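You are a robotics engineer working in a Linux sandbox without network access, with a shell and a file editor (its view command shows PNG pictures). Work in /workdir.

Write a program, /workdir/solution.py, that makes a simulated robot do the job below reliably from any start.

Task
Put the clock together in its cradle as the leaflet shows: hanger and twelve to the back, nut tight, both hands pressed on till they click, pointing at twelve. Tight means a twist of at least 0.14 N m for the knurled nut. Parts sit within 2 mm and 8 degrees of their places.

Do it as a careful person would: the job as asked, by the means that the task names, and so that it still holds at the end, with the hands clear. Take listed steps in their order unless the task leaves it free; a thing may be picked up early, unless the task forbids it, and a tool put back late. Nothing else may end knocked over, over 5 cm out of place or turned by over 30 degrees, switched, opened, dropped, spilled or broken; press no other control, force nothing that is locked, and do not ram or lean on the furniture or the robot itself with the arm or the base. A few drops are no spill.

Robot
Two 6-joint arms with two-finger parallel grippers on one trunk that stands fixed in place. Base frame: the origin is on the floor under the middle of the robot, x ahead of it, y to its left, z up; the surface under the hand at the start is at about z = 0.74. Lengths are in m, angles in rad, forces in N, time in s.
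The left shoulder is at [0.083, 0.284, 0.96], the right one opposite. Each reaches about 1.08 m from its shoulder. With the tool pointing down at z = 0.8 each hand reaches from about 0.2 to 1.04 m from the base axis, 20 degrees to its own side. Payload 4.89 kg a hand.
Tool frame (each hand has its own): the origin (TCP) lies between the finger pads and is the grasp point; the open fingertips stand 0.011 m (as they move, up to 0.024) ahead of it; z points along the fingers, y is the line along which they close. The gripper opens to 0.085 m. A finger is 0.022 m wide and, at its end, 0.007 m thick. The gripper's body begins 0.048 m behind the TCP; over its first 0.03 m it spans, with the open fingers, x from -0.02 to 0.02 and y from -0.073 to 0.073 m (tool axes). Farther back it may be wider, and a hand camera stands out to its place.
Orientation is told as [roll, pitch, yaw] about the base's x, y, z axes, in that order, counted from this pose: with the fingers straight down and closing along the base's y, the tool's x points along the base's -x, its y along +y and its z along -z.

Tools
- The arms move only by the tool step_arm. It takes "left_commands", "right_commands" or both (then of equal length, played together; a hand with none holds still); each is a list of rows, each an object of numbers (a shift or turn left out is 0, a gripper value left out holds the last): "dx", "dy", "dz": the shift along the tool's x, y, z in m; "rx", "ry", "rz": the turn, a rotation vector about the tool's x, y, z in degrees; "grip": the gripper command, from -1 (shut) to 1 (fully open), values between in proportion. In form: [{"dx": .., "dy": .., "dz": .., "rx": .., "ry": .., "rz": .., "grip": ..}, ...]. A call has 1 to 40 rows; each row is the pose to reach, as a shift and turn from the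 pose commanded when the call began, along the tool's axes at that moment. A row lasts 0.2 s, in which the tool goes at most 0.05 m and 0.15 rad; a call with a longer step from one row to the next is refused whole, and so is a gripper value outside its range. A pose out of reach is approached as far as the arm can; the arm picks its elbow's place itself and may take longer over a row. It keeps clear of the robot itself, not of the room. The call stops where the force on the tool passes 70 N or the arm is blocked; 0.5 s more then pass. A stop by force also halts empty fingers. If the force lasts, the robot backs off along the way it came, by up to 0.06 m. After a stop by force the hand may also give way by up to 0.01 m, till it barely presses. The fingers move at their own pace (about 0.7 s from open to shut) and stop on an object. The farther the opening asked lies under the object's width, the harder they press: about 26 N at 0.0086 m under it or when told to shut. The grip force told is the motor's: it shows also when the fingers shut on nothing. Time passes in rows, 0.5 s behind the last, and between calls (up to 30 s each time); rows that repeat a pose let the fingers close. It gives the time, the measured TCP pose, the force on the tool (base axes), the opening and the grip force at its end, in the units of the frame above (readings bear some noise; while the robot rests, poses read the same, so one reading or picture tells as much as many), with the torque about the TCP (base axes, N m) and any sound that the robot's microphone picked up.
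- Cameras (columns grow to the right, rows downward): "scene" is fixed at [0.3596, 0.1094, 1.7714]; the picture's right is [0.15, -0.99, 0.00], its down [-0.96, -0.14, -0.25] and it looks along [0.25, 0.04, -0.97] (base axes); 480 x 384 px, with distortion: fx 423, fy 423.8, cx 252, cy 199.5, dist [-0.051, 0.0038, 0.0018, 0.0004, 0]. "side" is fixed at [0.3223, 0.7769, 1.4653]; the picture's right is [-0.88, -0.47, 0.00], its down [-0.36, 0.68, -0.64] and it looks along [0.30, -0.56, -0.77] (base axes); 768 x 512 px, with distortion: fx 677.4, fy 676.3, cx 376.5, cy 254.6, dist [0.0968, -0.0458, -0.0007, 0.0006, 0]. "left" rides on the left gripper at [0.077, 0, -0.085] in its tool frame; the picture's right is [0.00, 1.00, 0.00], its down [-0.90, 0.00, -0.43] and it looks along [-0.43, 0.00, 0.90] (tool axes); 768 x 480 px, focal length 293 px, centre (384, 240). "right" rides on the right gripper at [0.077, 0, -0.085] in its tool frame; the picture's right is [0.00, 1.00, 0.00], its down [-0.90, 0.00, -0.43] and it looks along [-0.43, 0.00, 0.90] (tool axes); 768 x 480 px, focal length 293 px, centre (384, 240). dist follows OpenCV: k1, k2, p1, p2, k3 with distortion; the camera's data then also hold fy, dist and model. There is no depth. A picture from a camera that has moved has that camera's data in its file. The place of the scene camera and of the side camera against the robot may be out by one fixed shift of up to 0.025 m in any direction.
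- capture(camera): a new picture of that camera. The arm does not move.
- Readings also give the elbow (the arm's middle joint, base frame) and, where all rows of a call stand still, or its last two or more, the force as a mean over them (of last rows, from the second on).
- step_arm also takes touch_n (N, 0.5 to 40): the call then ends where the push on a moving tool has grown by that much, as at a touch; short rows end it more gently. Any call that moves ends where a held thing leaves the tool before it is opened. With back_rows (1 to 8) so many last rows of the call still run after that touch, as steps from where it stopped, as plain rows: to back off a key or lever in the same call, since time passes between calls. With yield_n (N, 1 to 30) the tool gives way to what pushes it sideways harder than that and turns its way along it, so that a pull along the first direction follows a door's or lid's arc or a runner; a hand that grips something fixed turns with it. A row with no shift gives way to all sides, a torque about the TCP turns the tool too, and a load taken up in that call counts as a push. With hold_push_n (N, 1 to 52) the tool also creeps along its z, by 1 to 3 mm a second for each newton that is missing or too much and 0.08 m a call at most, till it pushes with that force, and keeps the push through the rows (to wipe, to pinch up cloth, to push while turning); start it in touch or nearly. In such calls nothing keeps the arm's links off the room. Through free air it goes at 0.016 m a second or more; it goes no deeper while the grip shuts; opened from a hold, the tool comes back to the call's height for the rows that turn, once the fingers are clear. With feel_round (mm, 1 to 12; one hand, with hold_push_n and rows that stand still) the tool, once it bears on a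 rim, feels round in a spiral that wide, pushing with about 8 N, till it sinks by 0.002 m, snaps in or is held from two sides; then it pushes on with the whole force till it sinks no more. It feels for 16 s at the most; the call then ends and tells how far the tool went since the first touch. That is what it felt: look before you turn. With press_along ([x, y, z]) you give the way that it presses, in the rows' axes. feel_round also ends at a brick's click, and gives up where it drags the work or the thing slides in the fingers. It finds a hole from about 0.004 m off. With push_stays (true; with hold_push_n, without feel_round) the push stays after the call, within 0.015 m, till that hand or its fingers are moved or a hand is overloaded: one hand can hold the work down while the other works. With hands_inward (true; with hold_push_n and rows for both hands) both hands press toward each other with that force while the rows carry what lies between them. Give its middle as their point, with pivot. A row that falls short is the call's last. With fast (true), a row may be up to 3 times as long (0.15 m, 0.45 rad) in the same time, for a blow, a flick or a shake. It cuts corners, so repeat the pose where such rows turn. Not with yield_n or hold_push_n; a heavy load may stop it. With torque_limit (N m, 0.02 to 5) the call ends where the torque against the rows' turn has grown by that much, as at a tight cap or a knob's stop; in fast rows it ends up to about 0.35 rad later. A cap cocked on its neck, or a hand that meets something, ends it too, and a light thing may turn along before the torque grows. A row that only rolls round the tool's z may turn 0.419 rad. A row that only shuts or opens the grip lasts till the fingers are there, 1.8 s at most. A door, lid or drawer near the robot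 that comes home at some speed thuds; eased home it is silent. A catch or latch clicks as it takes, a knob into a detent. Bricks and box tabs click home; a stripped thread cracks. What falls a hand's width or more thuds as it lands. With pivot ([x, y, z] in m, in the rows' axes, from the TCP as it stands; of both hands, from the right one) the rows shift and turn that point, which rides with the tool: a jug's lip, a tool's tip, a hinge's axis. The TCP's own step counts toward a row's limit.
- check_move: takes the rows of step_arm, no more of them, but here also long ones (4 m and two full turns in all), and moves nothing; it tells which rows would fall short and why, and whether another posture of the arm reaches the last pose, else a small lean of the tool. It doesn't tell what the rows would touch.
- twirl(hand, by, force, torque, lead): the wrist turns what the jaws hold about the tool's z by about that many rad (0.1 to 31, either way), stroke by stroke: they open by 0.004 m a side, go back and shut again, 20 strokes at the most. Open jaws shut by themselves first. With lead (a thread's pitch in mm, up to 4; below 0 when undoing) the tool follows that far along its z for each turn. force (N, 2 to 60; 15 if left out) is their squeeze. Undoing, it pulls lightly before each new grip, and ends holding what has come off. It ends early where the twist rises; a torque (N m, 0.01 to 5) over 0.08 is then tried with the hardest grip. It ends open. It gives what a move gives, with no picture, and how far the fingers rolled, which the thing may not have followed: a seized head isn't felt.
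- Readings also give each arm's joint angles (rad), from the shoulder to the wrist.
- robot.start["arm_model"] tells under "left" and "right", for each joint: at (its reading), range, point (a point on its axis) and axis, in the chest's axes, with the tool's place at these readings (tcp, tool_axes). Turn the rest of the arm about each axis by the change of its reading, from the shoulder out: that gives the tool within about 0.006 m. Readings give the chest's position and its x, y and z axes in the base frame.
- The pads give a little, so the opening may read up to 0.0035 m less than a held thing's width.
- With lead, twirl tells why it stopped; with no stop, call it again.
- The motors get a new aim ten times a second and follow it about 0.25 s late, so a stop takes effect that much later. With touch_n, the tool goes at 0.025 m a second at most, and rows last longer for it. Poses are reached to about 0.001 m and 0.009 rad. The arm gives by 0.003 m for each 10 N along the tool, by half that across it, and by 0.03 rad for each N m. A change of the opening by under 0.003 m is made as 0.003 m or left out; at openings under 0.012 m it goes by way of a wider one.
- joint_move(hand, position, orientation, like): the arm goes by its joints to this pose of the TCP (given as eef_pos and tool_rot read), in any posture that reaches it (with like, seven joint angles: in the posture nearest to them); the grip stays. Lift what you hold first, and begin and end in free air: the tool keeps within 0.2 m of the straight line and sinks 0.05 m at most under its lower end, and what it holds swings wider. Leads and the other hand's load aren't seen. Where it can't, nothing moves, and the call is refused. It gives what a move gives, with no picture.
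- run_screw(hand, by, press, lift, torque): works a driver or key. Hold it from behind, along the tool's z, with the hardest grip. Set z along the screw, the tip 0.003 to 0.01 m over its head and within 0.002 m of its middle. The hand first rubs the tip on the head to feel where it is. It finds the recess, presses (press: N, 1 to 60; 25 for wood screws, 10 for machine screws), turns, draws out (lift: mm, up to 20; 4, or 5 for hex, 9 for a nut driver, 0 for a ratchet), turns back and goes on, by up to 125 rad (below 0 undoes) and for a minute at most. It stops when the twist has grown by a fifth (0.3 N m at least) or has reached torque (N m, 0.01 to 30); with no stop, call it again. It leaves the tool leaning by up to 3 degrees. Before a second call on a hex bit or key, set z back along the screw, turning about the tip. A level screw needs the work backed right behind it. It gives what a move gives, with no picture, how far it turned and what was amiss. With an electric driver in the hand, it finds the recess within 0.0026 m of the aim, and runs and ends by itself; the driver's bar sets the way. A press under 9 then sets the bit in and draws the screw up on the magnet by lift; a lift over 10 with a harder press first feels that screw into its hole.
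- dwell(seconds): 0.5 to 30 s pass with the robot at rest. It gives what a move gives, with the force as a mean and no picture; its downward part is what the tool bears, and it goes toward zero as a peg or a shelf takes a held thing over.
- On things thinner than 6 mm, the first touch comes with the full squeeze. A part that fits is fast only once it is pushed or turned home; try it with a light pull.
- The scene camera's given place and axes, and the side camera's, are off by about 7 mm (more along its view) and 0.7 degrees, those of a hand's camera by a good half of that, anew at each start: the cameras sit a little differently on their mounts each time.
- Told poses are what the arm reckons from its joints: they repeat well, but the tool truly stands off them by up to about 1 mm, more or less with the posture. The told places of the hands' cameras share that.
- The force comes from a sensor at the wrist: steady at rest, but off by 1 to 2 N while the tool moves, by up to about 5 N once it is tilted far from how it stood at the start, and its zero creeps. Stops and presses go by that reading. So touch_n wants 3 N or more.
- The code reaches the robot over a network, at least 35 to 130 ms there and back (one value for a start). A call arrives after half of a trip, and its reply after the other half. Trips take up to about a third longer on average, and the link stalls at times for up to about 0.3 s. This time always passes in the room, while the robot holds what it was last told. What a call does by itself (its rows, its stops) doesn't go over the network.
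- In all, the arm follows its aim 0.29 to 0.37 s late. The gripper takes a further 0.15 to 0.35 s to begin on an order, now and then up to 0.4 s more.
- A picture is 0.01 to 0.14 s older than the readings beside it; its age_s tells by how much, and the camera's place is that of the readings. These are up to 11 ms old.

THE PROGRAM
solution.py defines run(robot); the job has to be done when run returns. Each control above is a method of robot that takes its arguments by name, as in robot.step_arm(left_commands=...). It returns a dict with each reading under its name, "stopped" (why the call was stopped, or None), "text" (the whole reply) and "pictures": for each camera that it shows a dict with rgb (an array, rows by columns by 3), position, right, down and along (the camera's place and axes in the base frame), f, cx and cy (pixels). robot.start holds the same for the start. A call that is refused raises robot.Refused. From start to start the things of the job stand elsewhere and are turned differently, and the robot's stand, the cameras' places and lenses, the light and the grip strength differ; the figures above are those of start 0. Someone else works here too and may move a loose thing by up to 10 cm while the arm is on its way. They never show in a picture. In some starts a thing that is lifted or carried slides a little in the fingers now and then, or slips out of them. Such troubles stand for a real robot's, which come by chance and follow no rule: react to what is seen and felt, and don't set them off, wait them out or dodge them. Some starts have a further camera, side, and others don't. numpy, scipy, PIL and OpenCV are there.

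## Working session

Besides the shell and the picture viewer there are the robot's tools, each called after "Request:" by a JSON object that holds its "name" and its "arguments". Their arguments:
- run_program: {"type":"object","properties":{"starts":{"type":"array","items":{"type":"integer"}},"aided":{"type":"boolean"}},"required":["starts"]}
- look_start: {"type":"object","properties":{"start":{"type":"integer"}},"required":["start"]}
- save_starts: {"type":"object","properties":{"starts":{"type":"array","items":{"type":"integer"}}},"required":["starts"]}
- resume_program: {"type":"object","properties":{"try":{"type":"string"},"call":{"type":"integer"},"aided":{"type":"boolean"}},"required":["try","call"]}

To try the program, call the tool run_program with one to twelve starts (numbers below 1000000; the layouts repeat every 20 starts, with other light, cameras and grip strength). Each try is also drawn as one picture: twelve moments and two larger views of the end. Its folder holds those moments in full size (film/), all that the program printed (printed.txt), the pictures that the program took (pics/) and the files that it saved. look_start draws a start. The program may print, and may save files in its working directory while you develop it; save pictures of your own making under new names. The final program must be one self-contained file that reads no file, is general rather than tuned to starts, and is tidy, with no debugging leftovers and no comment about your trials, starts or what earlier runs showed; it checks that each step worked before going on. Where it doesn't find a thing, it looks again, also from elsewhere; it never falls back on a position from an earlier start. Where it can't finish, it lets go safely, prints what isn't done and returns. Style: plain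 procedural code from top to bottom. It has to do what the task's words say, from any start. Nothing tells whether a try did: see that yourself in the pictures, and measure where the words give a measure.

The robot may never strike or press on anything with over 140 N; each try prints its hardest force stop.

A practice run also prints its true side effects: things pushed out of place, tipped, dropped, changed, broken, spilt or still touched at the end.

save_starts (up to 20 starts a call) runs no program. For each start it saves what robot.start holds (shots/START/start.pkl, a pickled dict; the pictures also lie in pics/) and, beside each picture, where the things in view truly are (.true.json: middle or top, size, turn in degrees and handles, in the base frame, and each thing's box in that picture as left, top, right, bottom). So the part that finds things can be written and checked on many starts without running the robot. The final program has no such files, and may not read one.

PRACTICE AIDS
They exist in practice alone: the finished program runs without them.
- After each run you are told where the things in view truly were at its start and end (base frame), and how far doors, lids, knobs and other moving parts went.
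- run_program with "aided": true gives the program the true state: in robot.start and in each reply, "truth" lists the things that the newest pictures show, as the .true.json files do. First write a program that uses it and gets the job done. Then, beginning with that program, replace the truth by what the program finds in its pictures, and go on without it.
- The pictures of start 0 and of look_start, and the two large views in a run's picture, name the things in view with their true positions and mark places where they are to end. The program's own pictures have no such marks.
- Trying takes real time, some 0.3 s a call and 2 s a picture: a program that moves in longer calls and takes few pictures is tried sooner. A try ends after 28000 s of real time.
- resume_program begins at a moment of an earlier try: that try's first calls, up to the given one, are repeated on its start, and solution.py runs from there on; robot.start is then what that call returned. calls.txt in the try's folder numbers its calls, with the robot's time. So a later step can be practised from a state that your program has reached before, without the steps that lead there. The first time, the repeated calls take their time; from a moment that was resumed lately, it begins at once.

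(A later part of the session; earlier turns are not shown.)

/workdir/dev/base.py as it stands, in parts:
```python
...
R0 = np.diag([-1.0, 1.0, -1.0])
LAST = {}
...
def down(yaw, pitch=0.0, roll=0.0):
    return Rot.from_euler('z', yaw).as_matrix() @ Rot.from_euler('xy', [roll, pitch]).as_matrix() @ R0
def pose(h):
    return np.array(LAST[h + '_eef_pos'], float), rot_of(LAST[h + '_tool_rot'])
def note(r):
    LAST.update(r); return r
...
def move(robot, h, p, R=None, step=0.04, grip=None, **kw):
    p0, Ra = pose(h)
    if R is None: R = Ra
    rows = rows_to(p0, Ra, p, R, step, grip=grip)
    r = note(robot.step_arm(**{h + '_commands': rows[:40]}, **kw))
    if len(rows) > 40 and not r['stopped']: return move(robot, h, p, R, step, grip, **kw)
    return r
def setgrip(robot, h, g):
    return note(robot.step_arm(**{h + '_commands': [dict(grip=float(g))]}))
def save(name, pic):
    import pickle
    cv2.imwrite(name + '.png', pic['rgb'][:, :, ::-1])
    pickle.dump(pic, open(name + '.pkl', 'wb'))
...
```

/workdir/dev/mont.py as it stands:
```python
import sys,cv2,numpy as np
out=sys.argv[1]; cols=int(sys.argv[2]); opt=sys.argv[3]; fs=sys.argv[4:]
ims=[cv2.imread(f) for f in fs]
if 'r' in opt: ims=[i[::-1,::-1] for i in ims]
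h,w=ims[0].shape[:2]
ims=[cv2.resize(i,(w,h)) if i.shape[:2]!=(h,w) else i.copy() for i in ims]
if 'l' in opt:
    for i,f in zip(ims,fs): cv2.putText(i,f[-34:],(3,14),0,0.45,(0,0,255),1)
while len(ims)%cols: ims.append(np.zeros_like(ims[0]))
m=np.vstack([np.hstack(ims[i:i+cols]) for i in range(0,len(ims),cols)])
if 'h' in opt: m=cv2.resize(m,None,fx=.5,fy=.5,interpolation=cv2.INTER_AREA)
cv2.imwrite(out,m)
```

View /workdir/v/a.png

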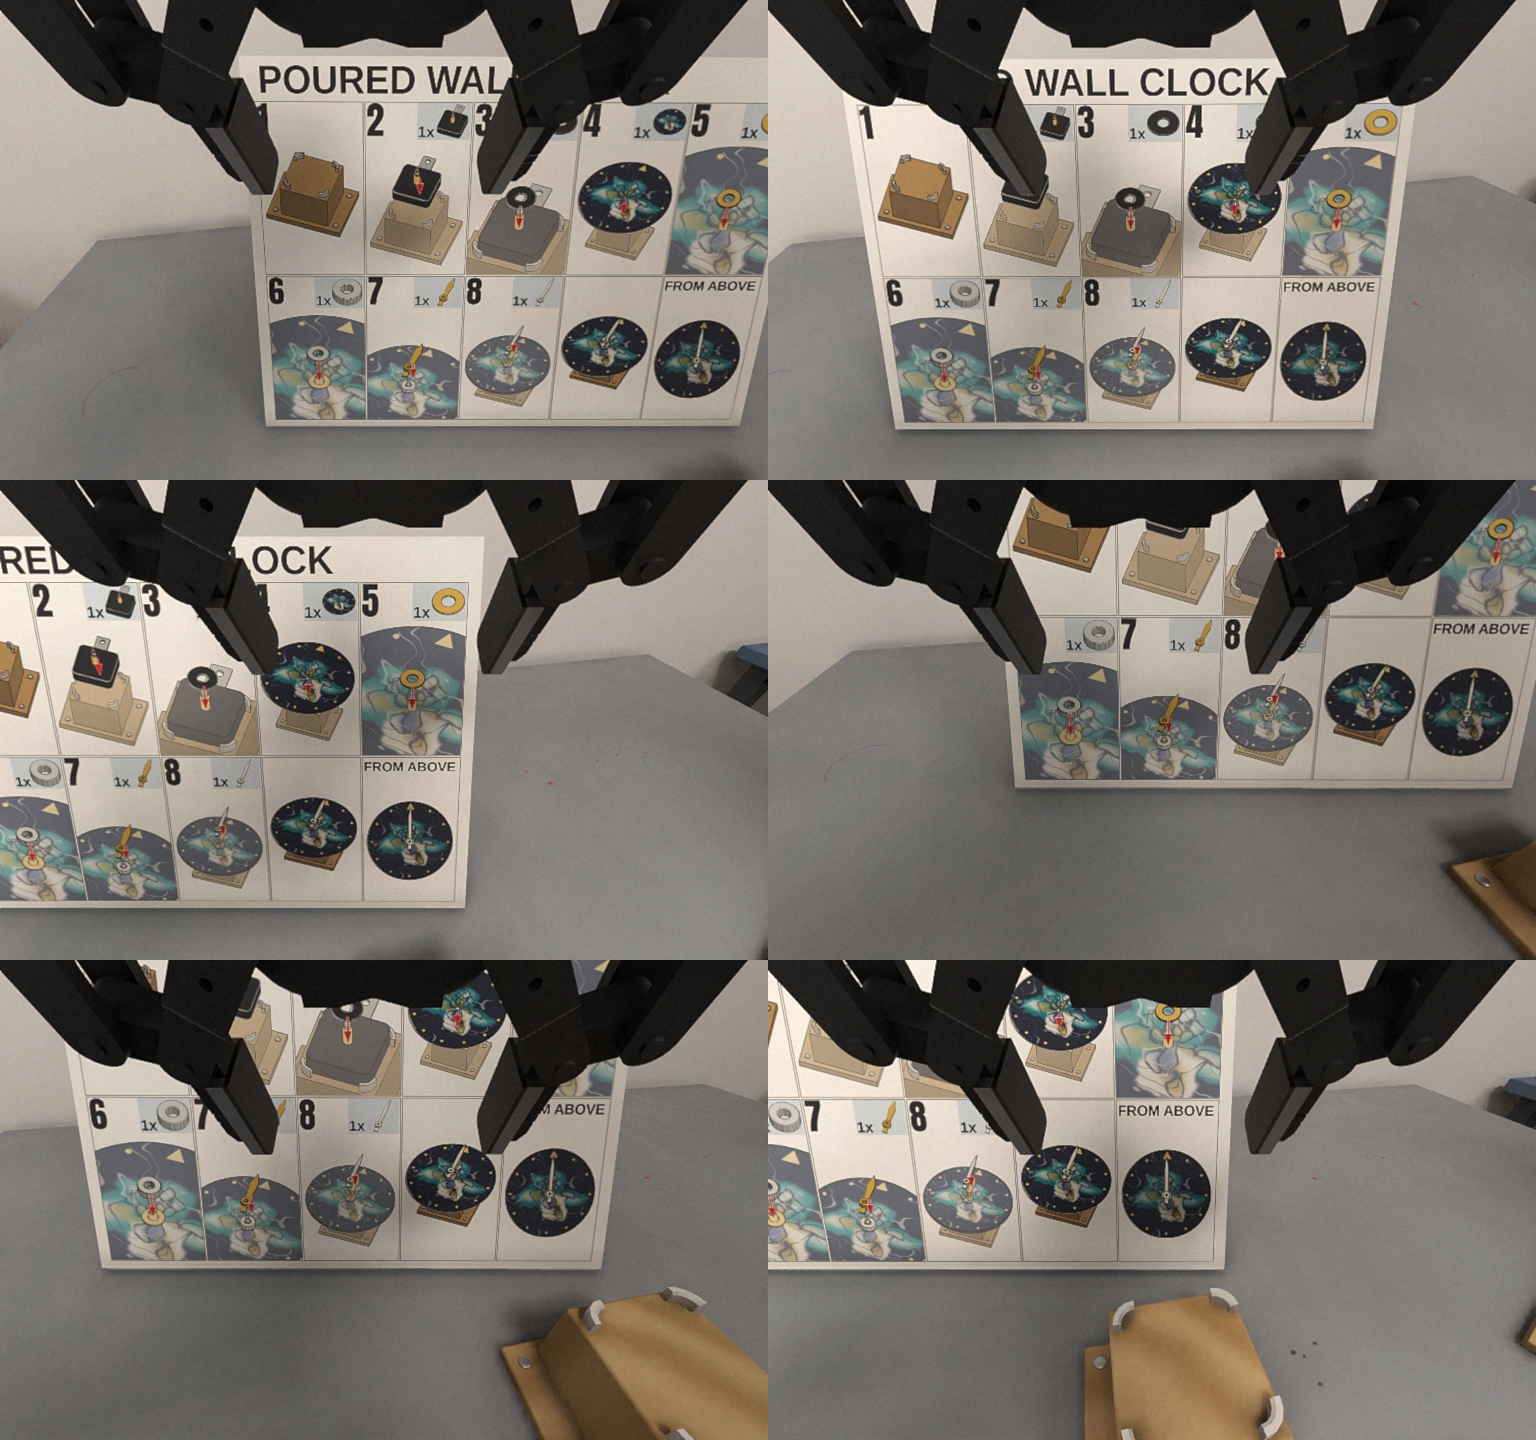

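View /workdir/v/b.png

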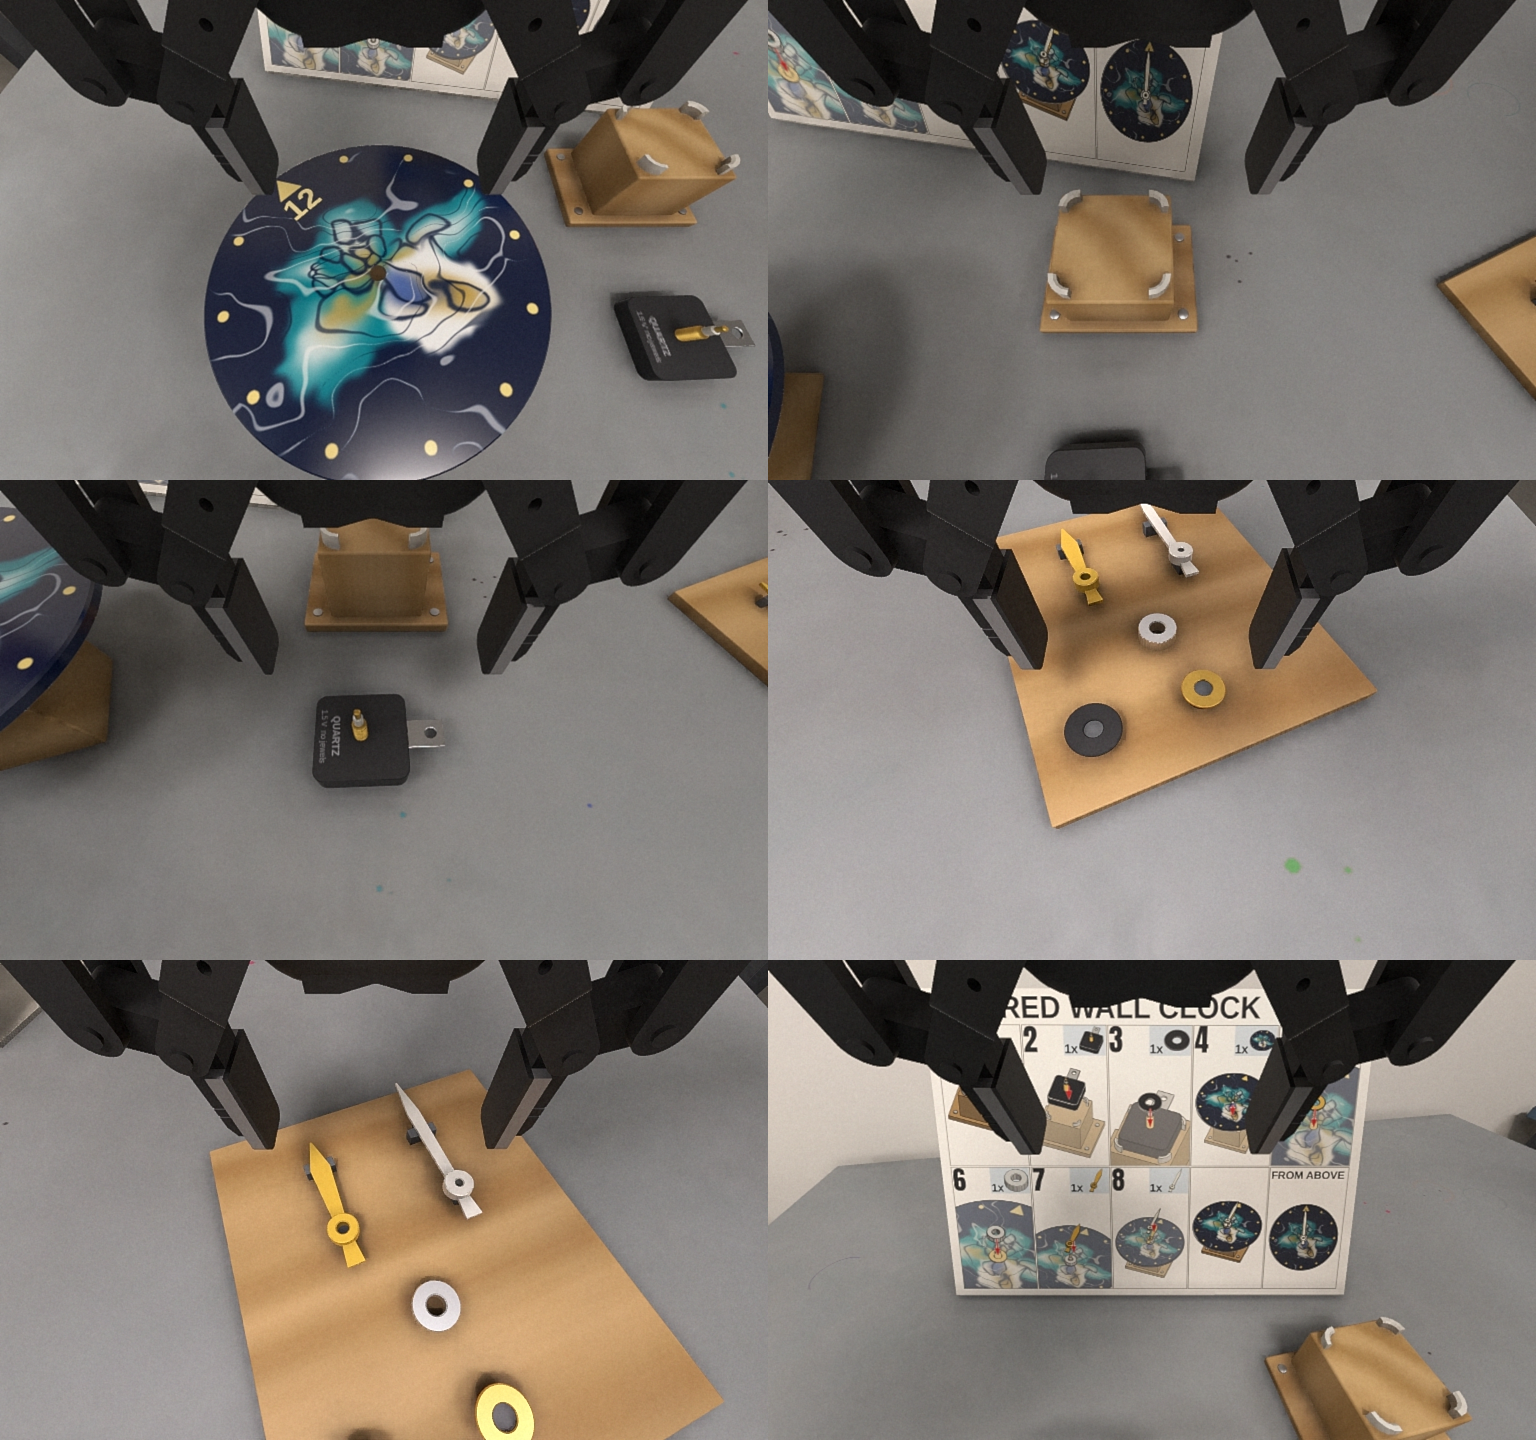

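```bash
cd /workdir; cat dev/base.py > solution.py; cat >> solution.py <<'E'
CAM=np.array([0.077,0,-0.085])
def shot(robot,h,name):
    r = robot.capture(camera=h); pic=r['pictures'][h]; pic['tcp'],pic['R']=pose(h); pic['q']=LAST[h+'_joint angles']; save(name,pic)
def view(robot,h,name,campos,yaw,pitch,via=None):
    R=down(np.radians(yaw),np.radians(pitch)); p=np.array(campos)-R@CAM
    if via:
        q=pose(h)[0]; move(robot,h,[q[0],q[1],via]); move(robot,h,[p[0],p[1],via],R)
    r=move(robot,h,p,R); print(name,r['stopped'],np.round(p,4),r[h+'_eef_pos'],r[h+'_tool_rot'])
    note(robot.dwell(seconds=0.5))
    shot(robot,h,name)
def around(P,yaw,d,z): 
    a=np.radians(yaw); return [P[0]-d*np.cos(a),P[1]-d*np.sin(a),z]
def run(robot):
    note(robot.start)
    h='right'
    move(robot,'left',[0.45,0.62,1.05],down(0))
    B=[0.61,-0.18]
    for i,(yaw,pitch,d,z) in enumerate([(23,0,0.09,0.93),(80,0,0.09,0.93),(140,0,0.09,0.93),(-40,0,0.09,0.93),(-100,0,0.09,0.93),(23,15,0.02,0.92),(23,-25,0.16,0.88)]):
        view(robot,h,'B%d'%i,around(B,yaw,d,z),yaw,pitch)
    W=[0.545,-0.19]
    view(robot,h,'W0',around(W,23,0.07,0.78),23,-50,via=0.86)
    view(robot,h,'W1',around(W,23,0.0,0.85),23,-20)
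    H=[0.65,-0.172]
    view(robot,h,'H0',around(H,23,0.02,0.85),23,-20)
    view(robot,h,'H1',around(H,113,0.10,0.78),113,-50,via=0.86)
    view(robot,h,'H2',around(H,-67,0.10,0.78),-67,-50,via=0.88)
    M=[0.551,0.177]
    view(robot,h,'M0',around(M,0,0.03,0.87),0,-10,via=0.92)
    view(robot,h,'M1',around(M,60,0.07,0.86),60,-10,via=0.92)
    view(robot,h,'M2',around(M,90,0.08,0.79),90,-55,via=0.92)
    view(robot,h,'M3',around(M,30,0.07,0.785),30,-60,via=0.92)
    C=[0.69,0.135]
    view(robot,h,'C0',around(C,0,0.02,0.91),0,0,via=0.95)
    view(robot,h,'C1',around(C,45,0.07,0.91),45,0)
    view(robot,h,'C2',around(C,90,0.07,0.91),90,0)
    view(robot,h,'C3',around(C,90,0.09,0.83),90,-50)
    view(robot,h,'C4',around(C,0,0.09,0.83),0,-50)
    D=[0.574,0.388]
    view(robot,h,'D0',around(D,70,0.12,0.97),70,-10,via=0.97)
    view(robot,h,'D1',around(D,40,0.10,0.97),40,-10)
    view(robot,h,'D2',around(D,100,0.10,0.97),100,-10)
    view(robot,h,'D3',around(D,70,0.01,0.92),70,-10)
    view(robot,h,'D4',around(D,60,0.16,0.84),60,-55)
E
```

```text
(no output)
```

Request:
{"name": "run_program", "arguments": {"starts": [0]}}

```text
start 0: the program ran to its end; ended at 116 s after 97 calls; force stops 0; side effects: none; picture: runs/003_start0/film.png
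truly, at the start (base frame, m): clock movement middle [0.551, 0.167, 0.763], turned -178.0 degrees; rubber washer middle [0.535, -0.165, 0.756], turned -67.0 degrees; poured clock face middle [0.574, 0.388, 0.818], turned -44.0 degrees; brass washer middle [0.556, -0.215, 0.756], turned -67.0 degrees; knurled nut middle [0.595, -0.194, 0.752], turned -148.0 degrees; hour hand middle [0.645, -0.146, 0.758], turned -67.0 degrees; minute hand middle [0.678, -0.197, 0.758], turned -67.0 degrees; dial rest middle [0.574, 0.388, 0.777], turned -72.0 degrees; clock parts board middle [0.619, -0.189, 0.747], turned -67.0 degrees; leaflet middle [0.905, 0.298, 0.873], turned -100.0 degrees
truly, at the end (base frame, m): clock movement middle [0.551, 0.167, 0.763], turned -178.0 degrees; rubber washer middle [0.535, -0.165, 0.756], turned -67.0 degrees; poured clock face middle [0.574, 0.388, 0.818], turned -44.0 degrees; brass washer middle [0.556, -0.215, 0.756], turned -67.0 degrees; knurled nut middle [0.595, -0.194, 0.752], turned -148.0 degrees; hour hand middle [0.645, -0.146, 0.758], turned -67.0 degrees; minute hand middle [0.678, -0.197, 0.758], turned -67.0 degrees; dial rest middle [0.574, 0.388, 0.777], turned -72.0 degrees; leaflet middle [0.905, 0.298, 0.873], turned -100.0 degrees
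B0 None [ 0.598  -0.1851  0.845 ] [0.5981, -0.1848, 0.8451] [0.003, 0.0, 0.4]
B1 None [ 0.6077 -0.1928  0.845 ] [0.6078, -0.1926, 0.8445] [-0.004, 0.007, 1.402]
B2 None [ 0.62   -0.1884  0.845 ] [0.62, -0.1884, 0.8451] [0.002, -0.002, 2.445]
B3 None [ 0.6    -0.1716  0.845 ] [0.614, -0.1821, 0.8453] [0.002, 0.0, -3.037]
B4 None [ 0.6123 -0.1672  0.845 ] [0.6139, -0.1812, 0.8452] [0.002, 0.0, -3.039]
B5 None [ 0.6398 -0.1673  0.818 ] [0.6397, -0.1673, 0.8178] [-0.002, 0.265, 0.403]
B6 None [ 0.56   -0.2012  0.8355] [0.5599, -0.2009, 0.8365] [-0.002, -0.435, 0.403]
W0 None [ 0.5861 -0.1726  0.7843] [0.5861, -0.1722, 0.784] [0.004, -0.88, 0.403]
W1 None [ 0.6384 -0.1504  0.7965] [0.6385, -0.1507, 0.7967] [0.0, -0.349, 0.405]
H0 None [ 0.725  -0.1402  0.7965] [0.7251, -0.1402, 0.796] [0.0, -0.347, 0.396]
H1 None [ 0.6443 -0.1586  0.7843] [0.6441, -0.1586, 0.784] [-0.005, -0.874, 1.979]
H2 None [ 0.6557 -0.1854  0.7843] [0.6486, -0.1659, 0.8769] [0.077, -0.871, -3.08]
M0 None [0.6116 0.177  0.7997] [0.6481, -0.1607, 0.9195] [0.089, -0.869, -3.074]
M1 None [0.5613 0.1948 0.7897] [0.561, 0.1948, 0.7902] [0.002, -0.175, 1.051]
M2 None [0.551  0.2108 0.8043] [0.5512, 0.2107, 0.8035] [0.007, -0.96, 1.567]
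M3 None [0.5875 0.1981 0.8092] [0.588, 0.1977, 0.8088] [-0.009, -1.047, 0.534]
C0 None [0.747 0.135 0.825] [0.7479, 0.1344, 0.8253] [-0.007, -0.005, 0.0]
C1 None [0.6949 0.1399 0.825 ] [0.6949, 0.1409, 0.8253] [0.005, 0.0, 0.785]
C2 None [0.69  0.142 0.825] [0.6899, 0.142, 0.8248] [-0.005, -0.003, 1.567]
C3 None [0.69   0.1596 0.8343] [0.6897, 0.1591, 0.8345] [-0.004, -0.864, 1.578]
C4 None [0.7146 0.135  0.8343] [0.7149, 0.1352, 0.8359] [-0.005, -0.869, 0.007]
D0 None [0.5639 0.3604 0.8997] [0.5645, 0.36, 0.9002] [0.002, -0.176, 1.22]
D1 None [0.5668 0.382  0.8997] [0.5666, 0.3821, 0.8984] [0.0, -0.171, 0.696]
D2 None [0.5756 0.3787 0.8997] [0.5725, 0.3783, 0.8991] [-0.005, -0.178, 1.454]
D3 None [0.6016 0.4637 0.8497] [0.5719, 0.3796, 0.8976] [-0.007, -0.18, 1.452]
D4 None [0.5509 0.348  0.8543] [0.5507, 0.3475, 0.8541] [0.003, -0.962, 1.042]
```

```bash
cd /workdir; R=runs/003_start0; python3 dev/mont.py v/a.png 2 r $R/{W0,W1,H0,H1,M1,M2}.png; python3 dev/mont.py v/b.png 2 r $R/{M3,C0,C3,C4,D0,D4}.png
```

```text
(no output)
```

View /workdir/v/a.png

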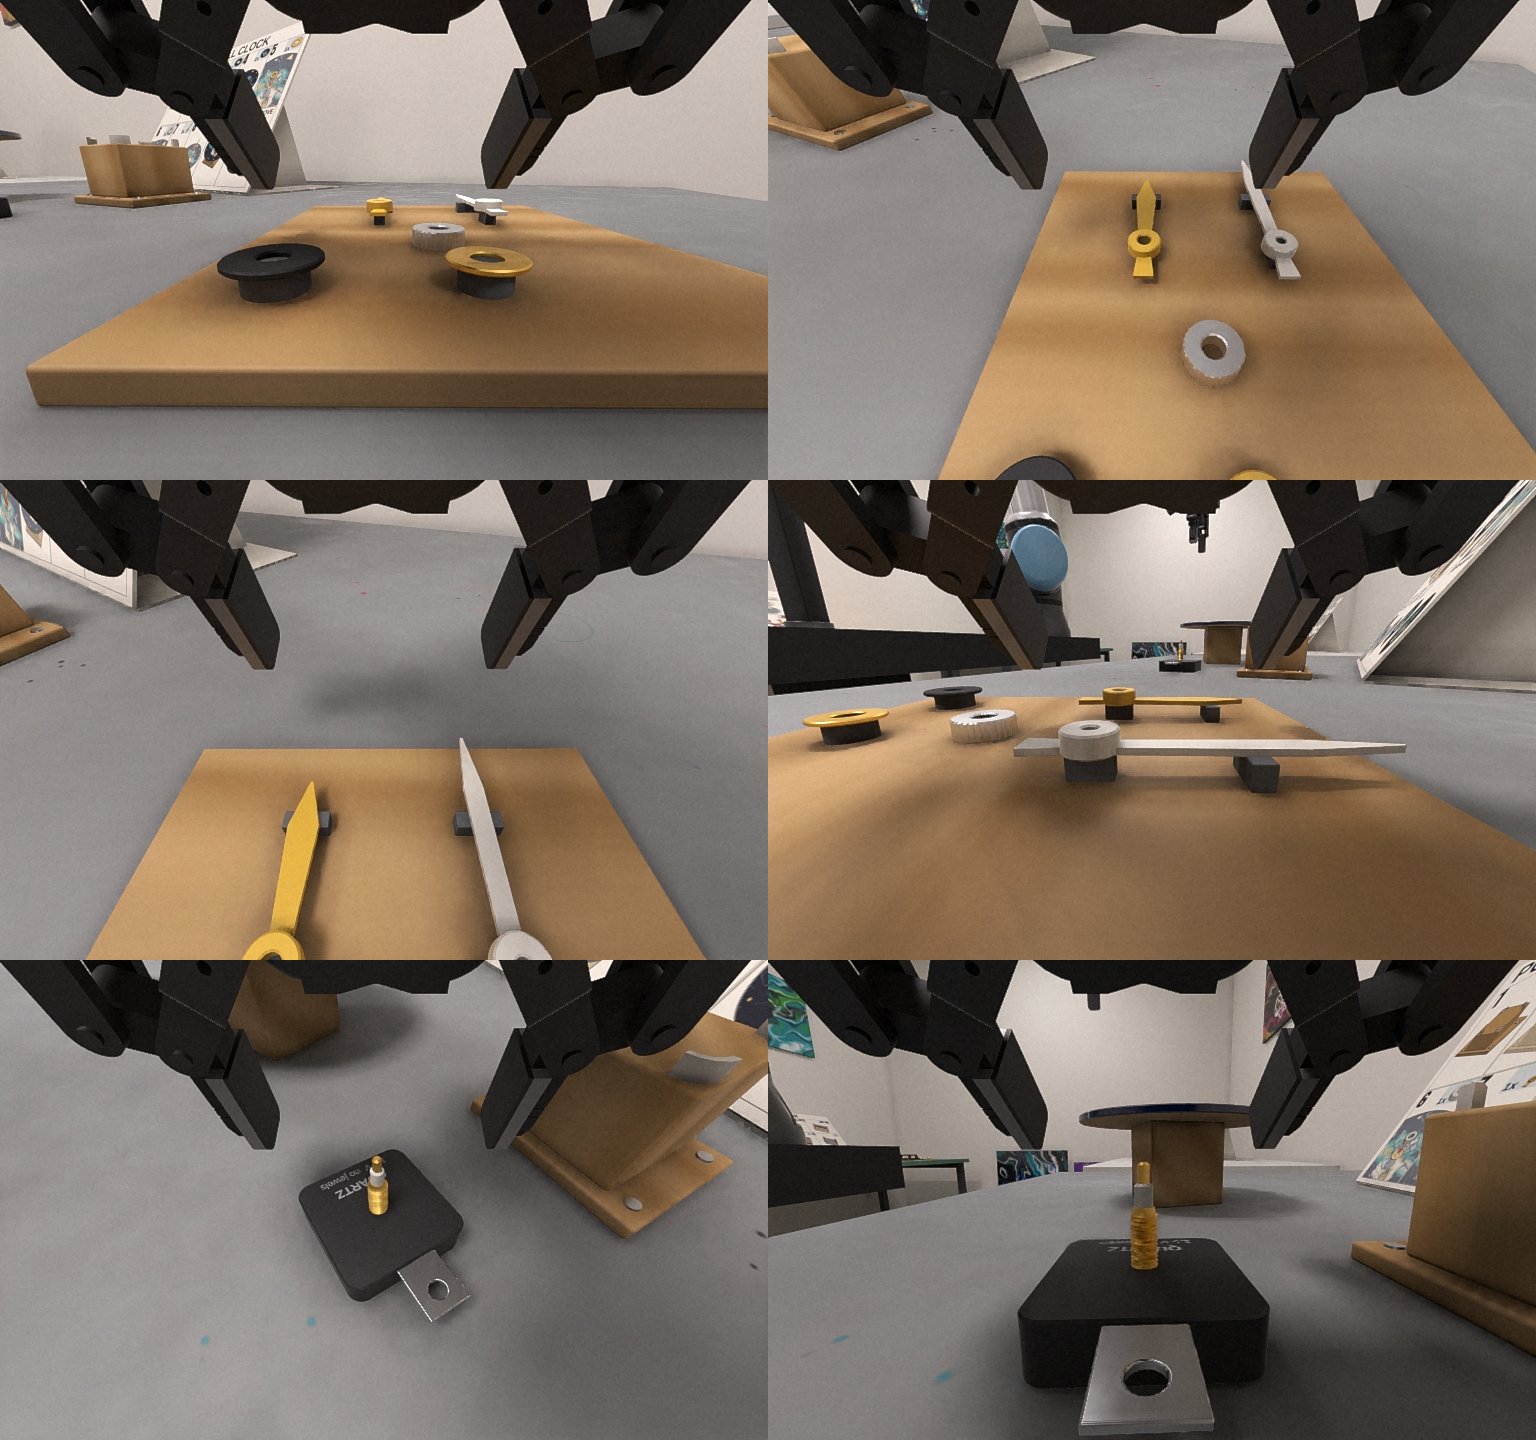

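View /workdir/v/b.png

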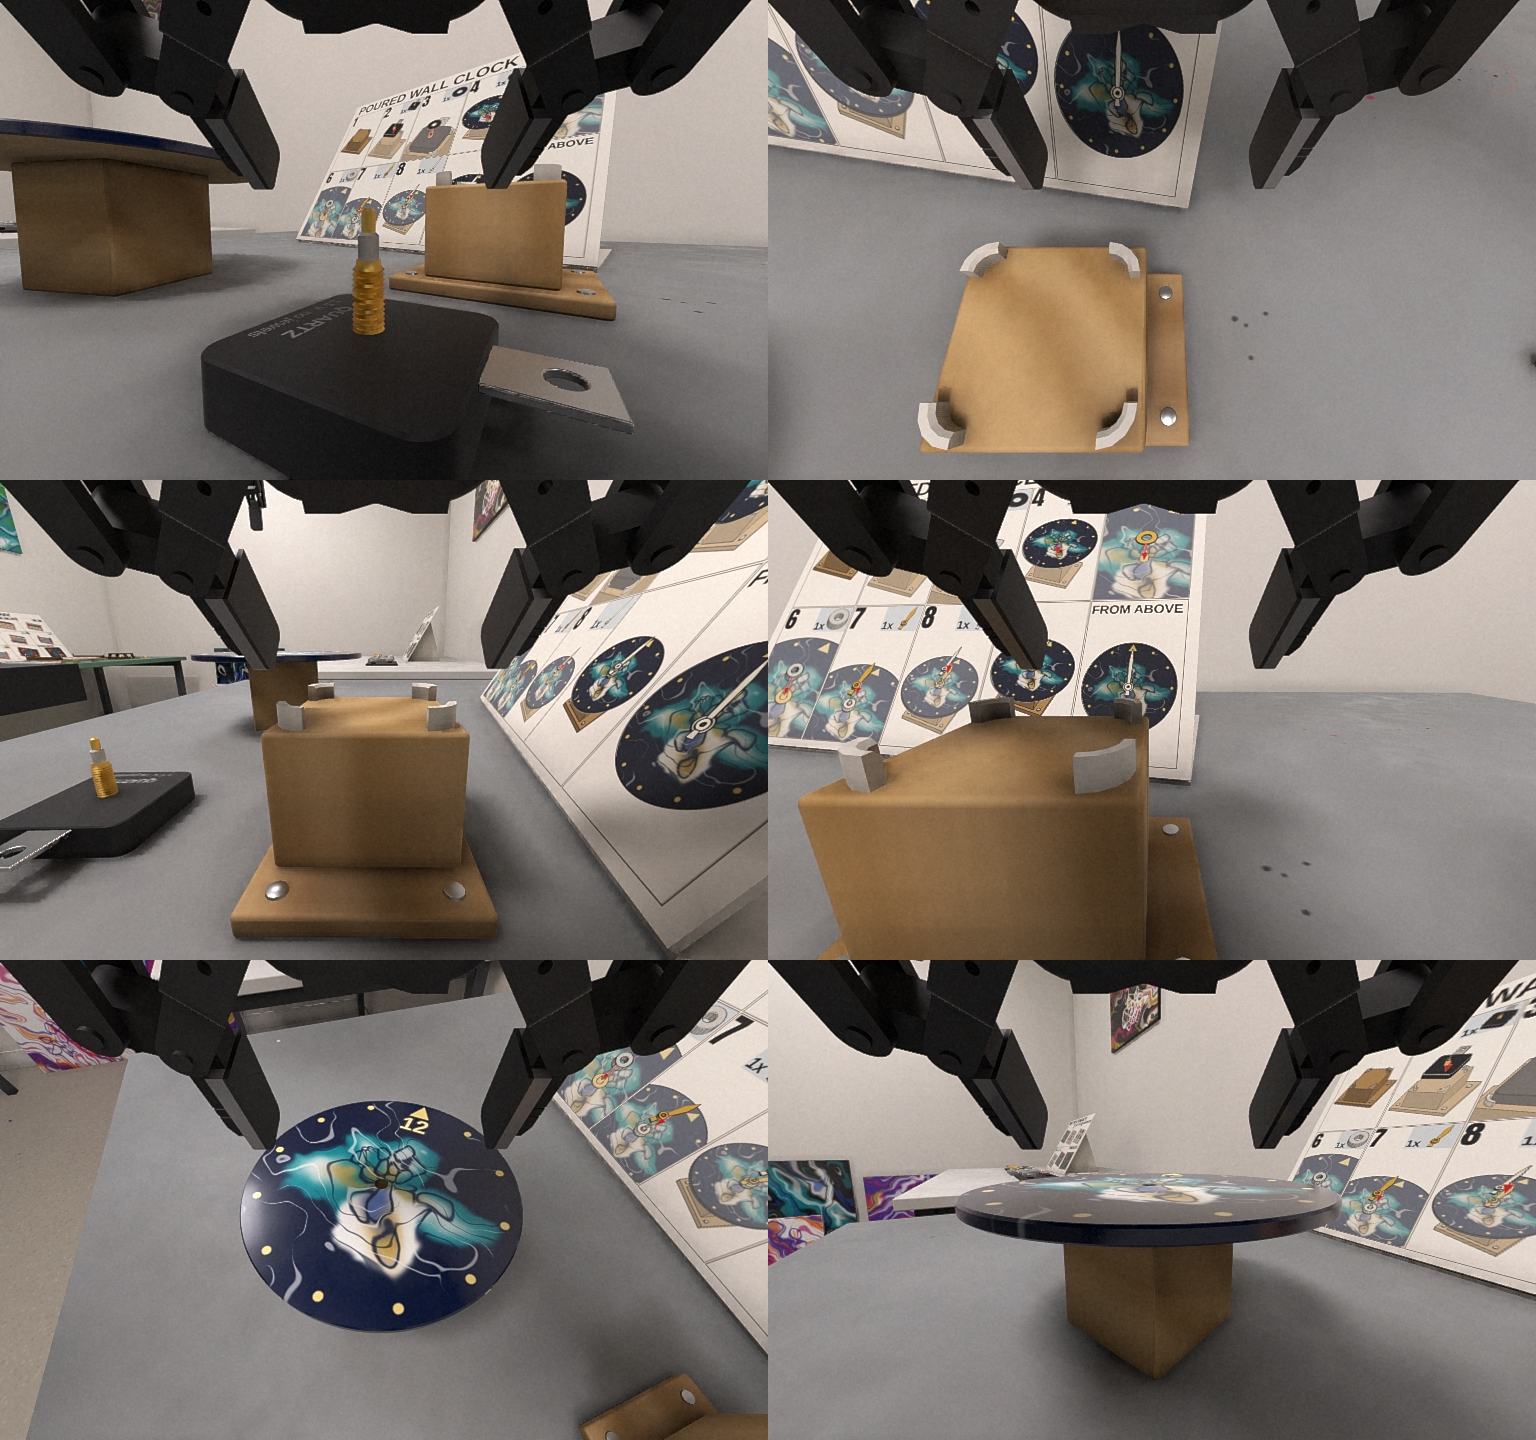

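```bash
cd /workdir; cat > dev/ba.py <<'E'
import pickle,glob,sys,numpy as np,cv2,itertools
from scipy.spatial.transform import Rotation as Rot
from scipy.optimize import least_squares
def load(f): return pickle.load(open(f,'rb'))
def cam(p,x):
    R=np.c_[p['right'],p['down'],p['along']]; U,_,V=np.linalg.svd(R); R=U@V
    return p['position']+R@x[:3], R@Rot.from_rotvec(x[3:6]).as_matrix()
def rays(p,x,uv):
    c,R=cam(p,x); uv=np.atleast_2d(uv)
    d=np.c_[(uv[:,0]-p['cx'])/p['f'],(uv[:,1]-p['cy'])/p['f'],np.ones(len(uv))]@R.T
    return c,d/np.linalg.norm(d,axis=1)[:,None]
def ortho(p,x,z,c0,half,res):
    c,R=cam(p,x); n=int(2*half/res)
    a=(np.arange(n)-n/2)*res
    X,Y=np.meshgrid(c0[0]-a,c0[1]-a,indexing='ij')
    P=(np.stack([X,Y,np.full_like(X,z)],-1)-c)@R
    u=(P[...,0]/P[...,2]*p['f']+p['cx']).astype('f4'); v=(P[...,1]/P[...,2]*p['f']+p['cy']).astype('f4')
    u[P[...,2]<0.01]=-1
    return cv2.remap(p['rgb'],u,v,cv2.INTER_CUBIC),u,v
if __name__=='__main__':
    D='runs/003_start0/'
    for n in ['B0','B1','W0','C0','D0']:
        p=load(D+n+'.pkl'); c,R=cam(p,np.zeros(6))
        print(n,np.round(p['R'].T@(c-p['tcp']),4),np.round(Rot.from_matrix(p['R'].T@R).as_rotvec(),4),p['age_s'],p['q'])
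    sift=cv2.SIFT_create(contrastThreshold=0.01)
    M=[]
    for names,z,c0 in [(['B0','B1','B2','B3','B5','B6'],0.752,[0.61,-0.18]),(['D0','D1','D2'],0.821,[0.574,0.388]),(['C0','C1','C2'],0.80,[0.69,0.14])]:
        F={}
        for n in names:
            p=load(D+n+'.pkl'); im,u,v=ortho(p,np.zeros(6),z,c0,0.12,0.0004)
            mask=((v>0)&(v<480)&(u>3)&(u<765)&((v<285)|((abs(u-384)<95)&(v<430)))).astype('u1')
            k,d=sift.detectAndCompute(cv2.cvtColor(im,cv2.COLOR_RGB2GRAY),mask)
            xy=np.array([q.pt for q in k],'f4')
            uv=np.c_[cv2.remap(u,xy[:,:1],xy[:,1:],1),cv2.remap(v,xy[:,:1],xy[:,1:],1)]
            F[n]=(p,xy,uv,d)
        for a,b in itertools.combinations(names,2):
            m=cv2.BFMatcher().knnMatch(F[a][3],F[b][3],k=2)
            m=[q[0] for q in m if q[0].distance<0.7*q[1].distance and np.linalg.norm(F[a][1][q[0].queryIdx]-F[b][1][q[0].trainIdx])<50]
            print(a,b,len(m),end='; ')
            if m: M.append((F[a][0],F[b][0],F[a][2][[q.queryIdx for q in m]],F[b][2][[q.trainIdx for q in m]],z))
    def res(x):
        o=[]
        for pa,pb,ua,ub,z in M:
            ca,da=rays(pa,x,ua); cb,db=rays(pb,x,ub)
            if z==0.821:
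                A=ca+da*((z-ca[2])/da[:,2:]); B=cb+db*((z-cb[2])/db[:,2:]); o.append((A-B)[:,:2].ravel()*1000)
            else:
                n=np.cross(da,db); n/=np.linalg.norm(n,axis=1)[:,None]; o.append(n@(ca-cb)*1000)
        return np.concatenate(o)
    s=least_squares(res,np.zeros(6),loss='cauchy',f_scale=0.2,x_scale=0.001)
    print('\n',np.round(s.x*1000,2),np.median(abs(res(s.x))),np.median(abs(res(np.zeros(6)))))
    np.save('dev/x0.npy',s.x)
E
python3 dev/ba.py
```

```text
B0 [ 0.0762  0.0001 -0.0856] [-0.3469 -0.348   1.5401] 0.029 [0.18, 0.429, 0.0, 1.866, 2.297, 1.567, -0.218]
B1 [ 0.0764 -0.0007 -0.0855] [-0.3484 -0.3472  1.542 ] 0.036 [0.169, 0.443, 0.0, 1.843, 2.286, 1.58, -1.23]
W0 [ 0.0757 -0.0003 -0.0844] [-0.3523 -0.3469  1.5405] 0.041 [0.11, 0.803, 0.0, 2.337, 3.997, 1.342, -0.19]
C0 [ 0.076   0.0002 -0.0853] [-0.3486 -0.3486  1.5407] 0.055 [0.529, 1.147, 0.0, 0.599, 1.745, 1.58, 0.529]
D0 [ 0.076  -0.0005 -0.0852] [-0.3478 -0.3479  1.5404] 0.026 [0.834, 1.147, 0.0, 0.456, 1.765, 1.503, -0.38]
B0 B1 20; B0 B2 13; B0 B3 17; B0 B5 25; B0 B6 18; B1 B2 32; B1 B3 18; B1 B5 31; B1 B6 22; B2 B3 50; B2 B5 23; B2 B6 11; B3 B5 25; B3 B6 13; B5 B6 15; D0 D1 346; D0 D2 415; D1 D2 327; C0 C1 12; C0 C2 14; C1 C2 19; 
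 [-1.89 -0.86 -2.72 -3.31  1.43  5.53] 0.15121896946149183 0.7499541056088521
```

```bash
cd /workdir; cat dev/base.py > solution.py; cat >> solution.py <<'E'
CAM=np.array([0.076,0,-0.0853])
def campose(pic):
    Rc=np.c_[pic['right'],pic['down'],pic['along']]
    a=0.4448
    T=np.array([[0,1,0],[-np.cos(a),0,-np.sin(a)],[-np.sin(a),0,np.cos(a)]]).T
    R=Rc@T.T
    return pic['position']-R@CAM, Rot.from_matrix(R@R0).as_euler('xyz')
def rep(robot,tag,h='right'):
    pic=robot.capture(camera=h)['pictures'][h]; p,e=campose(pic)
    print(tag,LAST['time'],LAST[h+'_eef_pos'],LAST[h+'_tool_rot'],'cam',np.round(p,4),np.round(e,4),LAST[h+'_wrist_force'],LAST[h+'_width'])
def run(robot):
    note(robot.start); h='right'
    move(robot,h,[0.65,-0.05,0.87],down(0)); rep(robot,'move')
    for i in range(3): note(robot.dwell(seconds=0.5)); rep(robot,'dwell')
    for i in range(2): note(robot.step_arm(right_commands=[{}])); rep(robot,'null')
    for k in ['dx','dy','dz']:
        for d in [0.0003,0.0003,0.0003,-0.0003,-0.0003,-0.0003,0.002,-0.002]:
            note(robot.step_arm(right_commands=[{k:d}])); rep(robot,'%s %7.4f'%(k,d))
    for d in [0.3,0.3,-0.3,-0.3]:
        note(robot.step_arm(right_commands=[{'rx':d}])); rep(robot,'rx %.1f'%d)
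    for i in range(3):
        note(robot.step_arm(right_commands=[{'dz':-0.03}])); note(robot.step_arm(right_commands=[{'dz':0.03}])); rep(robot,'updown')
    for g in [0.5,0,-0.4,-0.6,-0.8,-1]:
        setgrip(robot,h,g); print(g,LAST['time'],LAST['right_width'],LAST['right_grip_force'])
        save('g%.1f'%g,robot.capture(camera=h)['pictures'][h])
        r=move(robot,h,[0.65,-0.05,0.775]); r=move(robot,h,[0.65,-0.05,0.735],step=0.002,touch_n=4); print('   touch',r['stopped'],r['right_eef_pos'],r['right_wrist_force'],r['time'])
        note(robot.step_arm(right_commands=[{}])); print('   null',LAST['right_eef_pos'],LAST['right_wrist_force'])
        note(robot.step_arm(right_commands=[{'dz':-0.02}])); print('   up20',LAST['right_eef_pos'],LAST['right_wrist_force'])
    print(r['text'])
E
```

```text
(no output)
```

Request:
{"name": "run_program", "arguments": {"starts": [0]}}

```text
start 0: the program ran to its end; ended at 81 s after 113 calls; force stops 0; side effects: none; picture: runs/004_start0/film.png
truly, at the start (base frame, m): clock movement middle [0.551, 0.167, 0.763], turned -178.0 degrees; rubber washer middle [0.535, -0.165, 0.756], turned -67.0 degrees; poured clock face middle [0.574, 0.388, 0.818], turned -44.0 degrees; brass washer middle [0.556, -0.215, 0.756], turned -67.0 degrees; knurled nut middle [0.595, -0.194, 0.752], turned -148.0 degrees; hour hand middle [0.645, -0.146, 0.758], turned -67.0 degrees; minute hand middle [0.678, -0.197, 0.758], turned -67.0 degrees; dial rest middle [0.574, 0.388, 0.777], turned -72.0 degrees; clock parts board middle [0.619, -0.189, 0.747], turned -67.0 degrees; leaflet middle [0.905, 0.298, 0.873], turned -100.0 degrees
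truly, at the end (base frame, m): clock movement middle [0.551, 0.167, 0.763], turned -178.0 degrees; rubber washer middle [0.535, -0.165, 0.756], turned -67.0 degrees; poured clock face middle [0.574, 0.388, 0.818], turned -44.0 degrees; brass washer middle [0.556, -0.215, 0.756], turned -67.0 degrees; knurled nut middle [0.595, -0.194, 0.752], turned -148.0 degrees; hour hand middle [0.645, -0.146, 0.758], turned -67.0 degrees; minute hand middle [0.678, -0.197, 0.758], turned -67.0 degrees; clock parts board middle [0.619, -0.189, 0.747], turned -67.0 degrees; dial rest middle [0.574, 0.388, 0.777], turned -72.0 degrees; leaflet middle [0.905, 0.298, 0.873], turned -100.0 degrees
nded pose now lies on the row's line, as far along as the tool got [0.6499, -0.0499, 0.7643] [-0.7, -0.4, 0.8] 54.0
   null [0.65, -0.05, 0.7643] [-0.2, -0.3, 0.3]
   up20 [0.6496, -0.0501, 0.7841] [-0.1, -0.2, -0.2]
-0.4 57.1 0.0252 0.1
   touch stopped in row 8 (right hand): the force on the tool changed by as much as was asked; the commanded pose now lies on the row's line, as far along as the tool got [0.6495, -0.0497, 0.7641] [-0.3, -0.3, 0.4] 60.3
   null [0.6496, -0.0498, 0.7641] [-0.3, -0.3, 0.0]
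   up20 [0.6496, -0.0498, 0.784] [0.2, -0.8, 0.0]
-0.6 63.4 0.0172 0.1
   touch stopped in row 7 (right hand): the force on the tool changed by as much as was asked; the commanded pose now lies on the row's line, as far along as the tool got [0.6501, -0.0497, 0.7644] [-0.4, -0.4, 0.7] 66.5
   null [0.6501, -0.0497, 0.7644] [-0.1, -0.4, 0.3]
   up20 [0.6498, -0.05, 0.7841] [0.0, -0.4, -0.4]
-0.8 69.7 0.0088 0.1
   touch stopped in row 8 (right hand): the force on the tool changed by as much as was asked; the commanded pose now lies on the row's line, as far along as the tool got [0.6502, -0.0499, 0.7644] [-0.2, -0.6, 0.2] 73.0
   null [0.6502, -0.0498, 0.7644] [-0.4, -0.5, -0.1]
   up20 [0.6497, -0.05, 0.7841] [-0.2, -0.8, -0.8]
-1 76.2 0.0 20.9
   touch stopped in row 8 (right hand): the force on the tool changed by as much as was asked; the commanded pose now lies on the row's line, as far along as the tool got [0.65, -0.0497, 0.7641] [-0.3, -0.5, 0.5] 79.4
   null [0.65, -0.0497, 0.7641] [-0.3, -0.3, 0.0]
   up20 [0.6496, -0.0499, 0.7838] [-0.2, -0.2, -0.4]
time: 79.4
left_eef_pos: [0.6185, 0.3794, 1.0694]
left_tool_rot: [0.0, -0.002, 0.0]
left_wrist_force: [0.3, 0.0, 0.1]
left_moment: [0.01, 0.04, -0.01]
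left_width: 0.0852
left_grip_force: 0.0
left_joint angles: [-0.169, 0.136, 0.0, 1.614, 1.752, 1.571, -0.169]
left_elbow: [0.1181, 0.4228, 1.3811]
right_eef_pos: [0.65, -0.0497, 0.7641]
right_tool_rot: [0.0, 0.0, 0.0]
right_wrist_force: [-0.3, -0.5, 0.5]
right_moment: [0.07, -0.01, 0.01]
right_width: 0.0
right_grip_force: 20.2
right_joint angles: [0.367, 0.759, 0.0, 1.546, 2.304, 1.571, 0.367]
right_elbow: [0.33, -0.309, 1.268]
right joints allow a turn about the tool's z of: [2.618, -3.316]
chest position: [0.0001, 0.0001, 0.9599]
chest axes: [[1.0, 0.0, 0.0], [0.0, 1.0, 0.0], [0.0, 0.0, 1.0]]
stopped in row 8 (right hand): the force on the tool changed by as much as was asked; the commanded pose now lies on the row's line, as far along as the tool got
```

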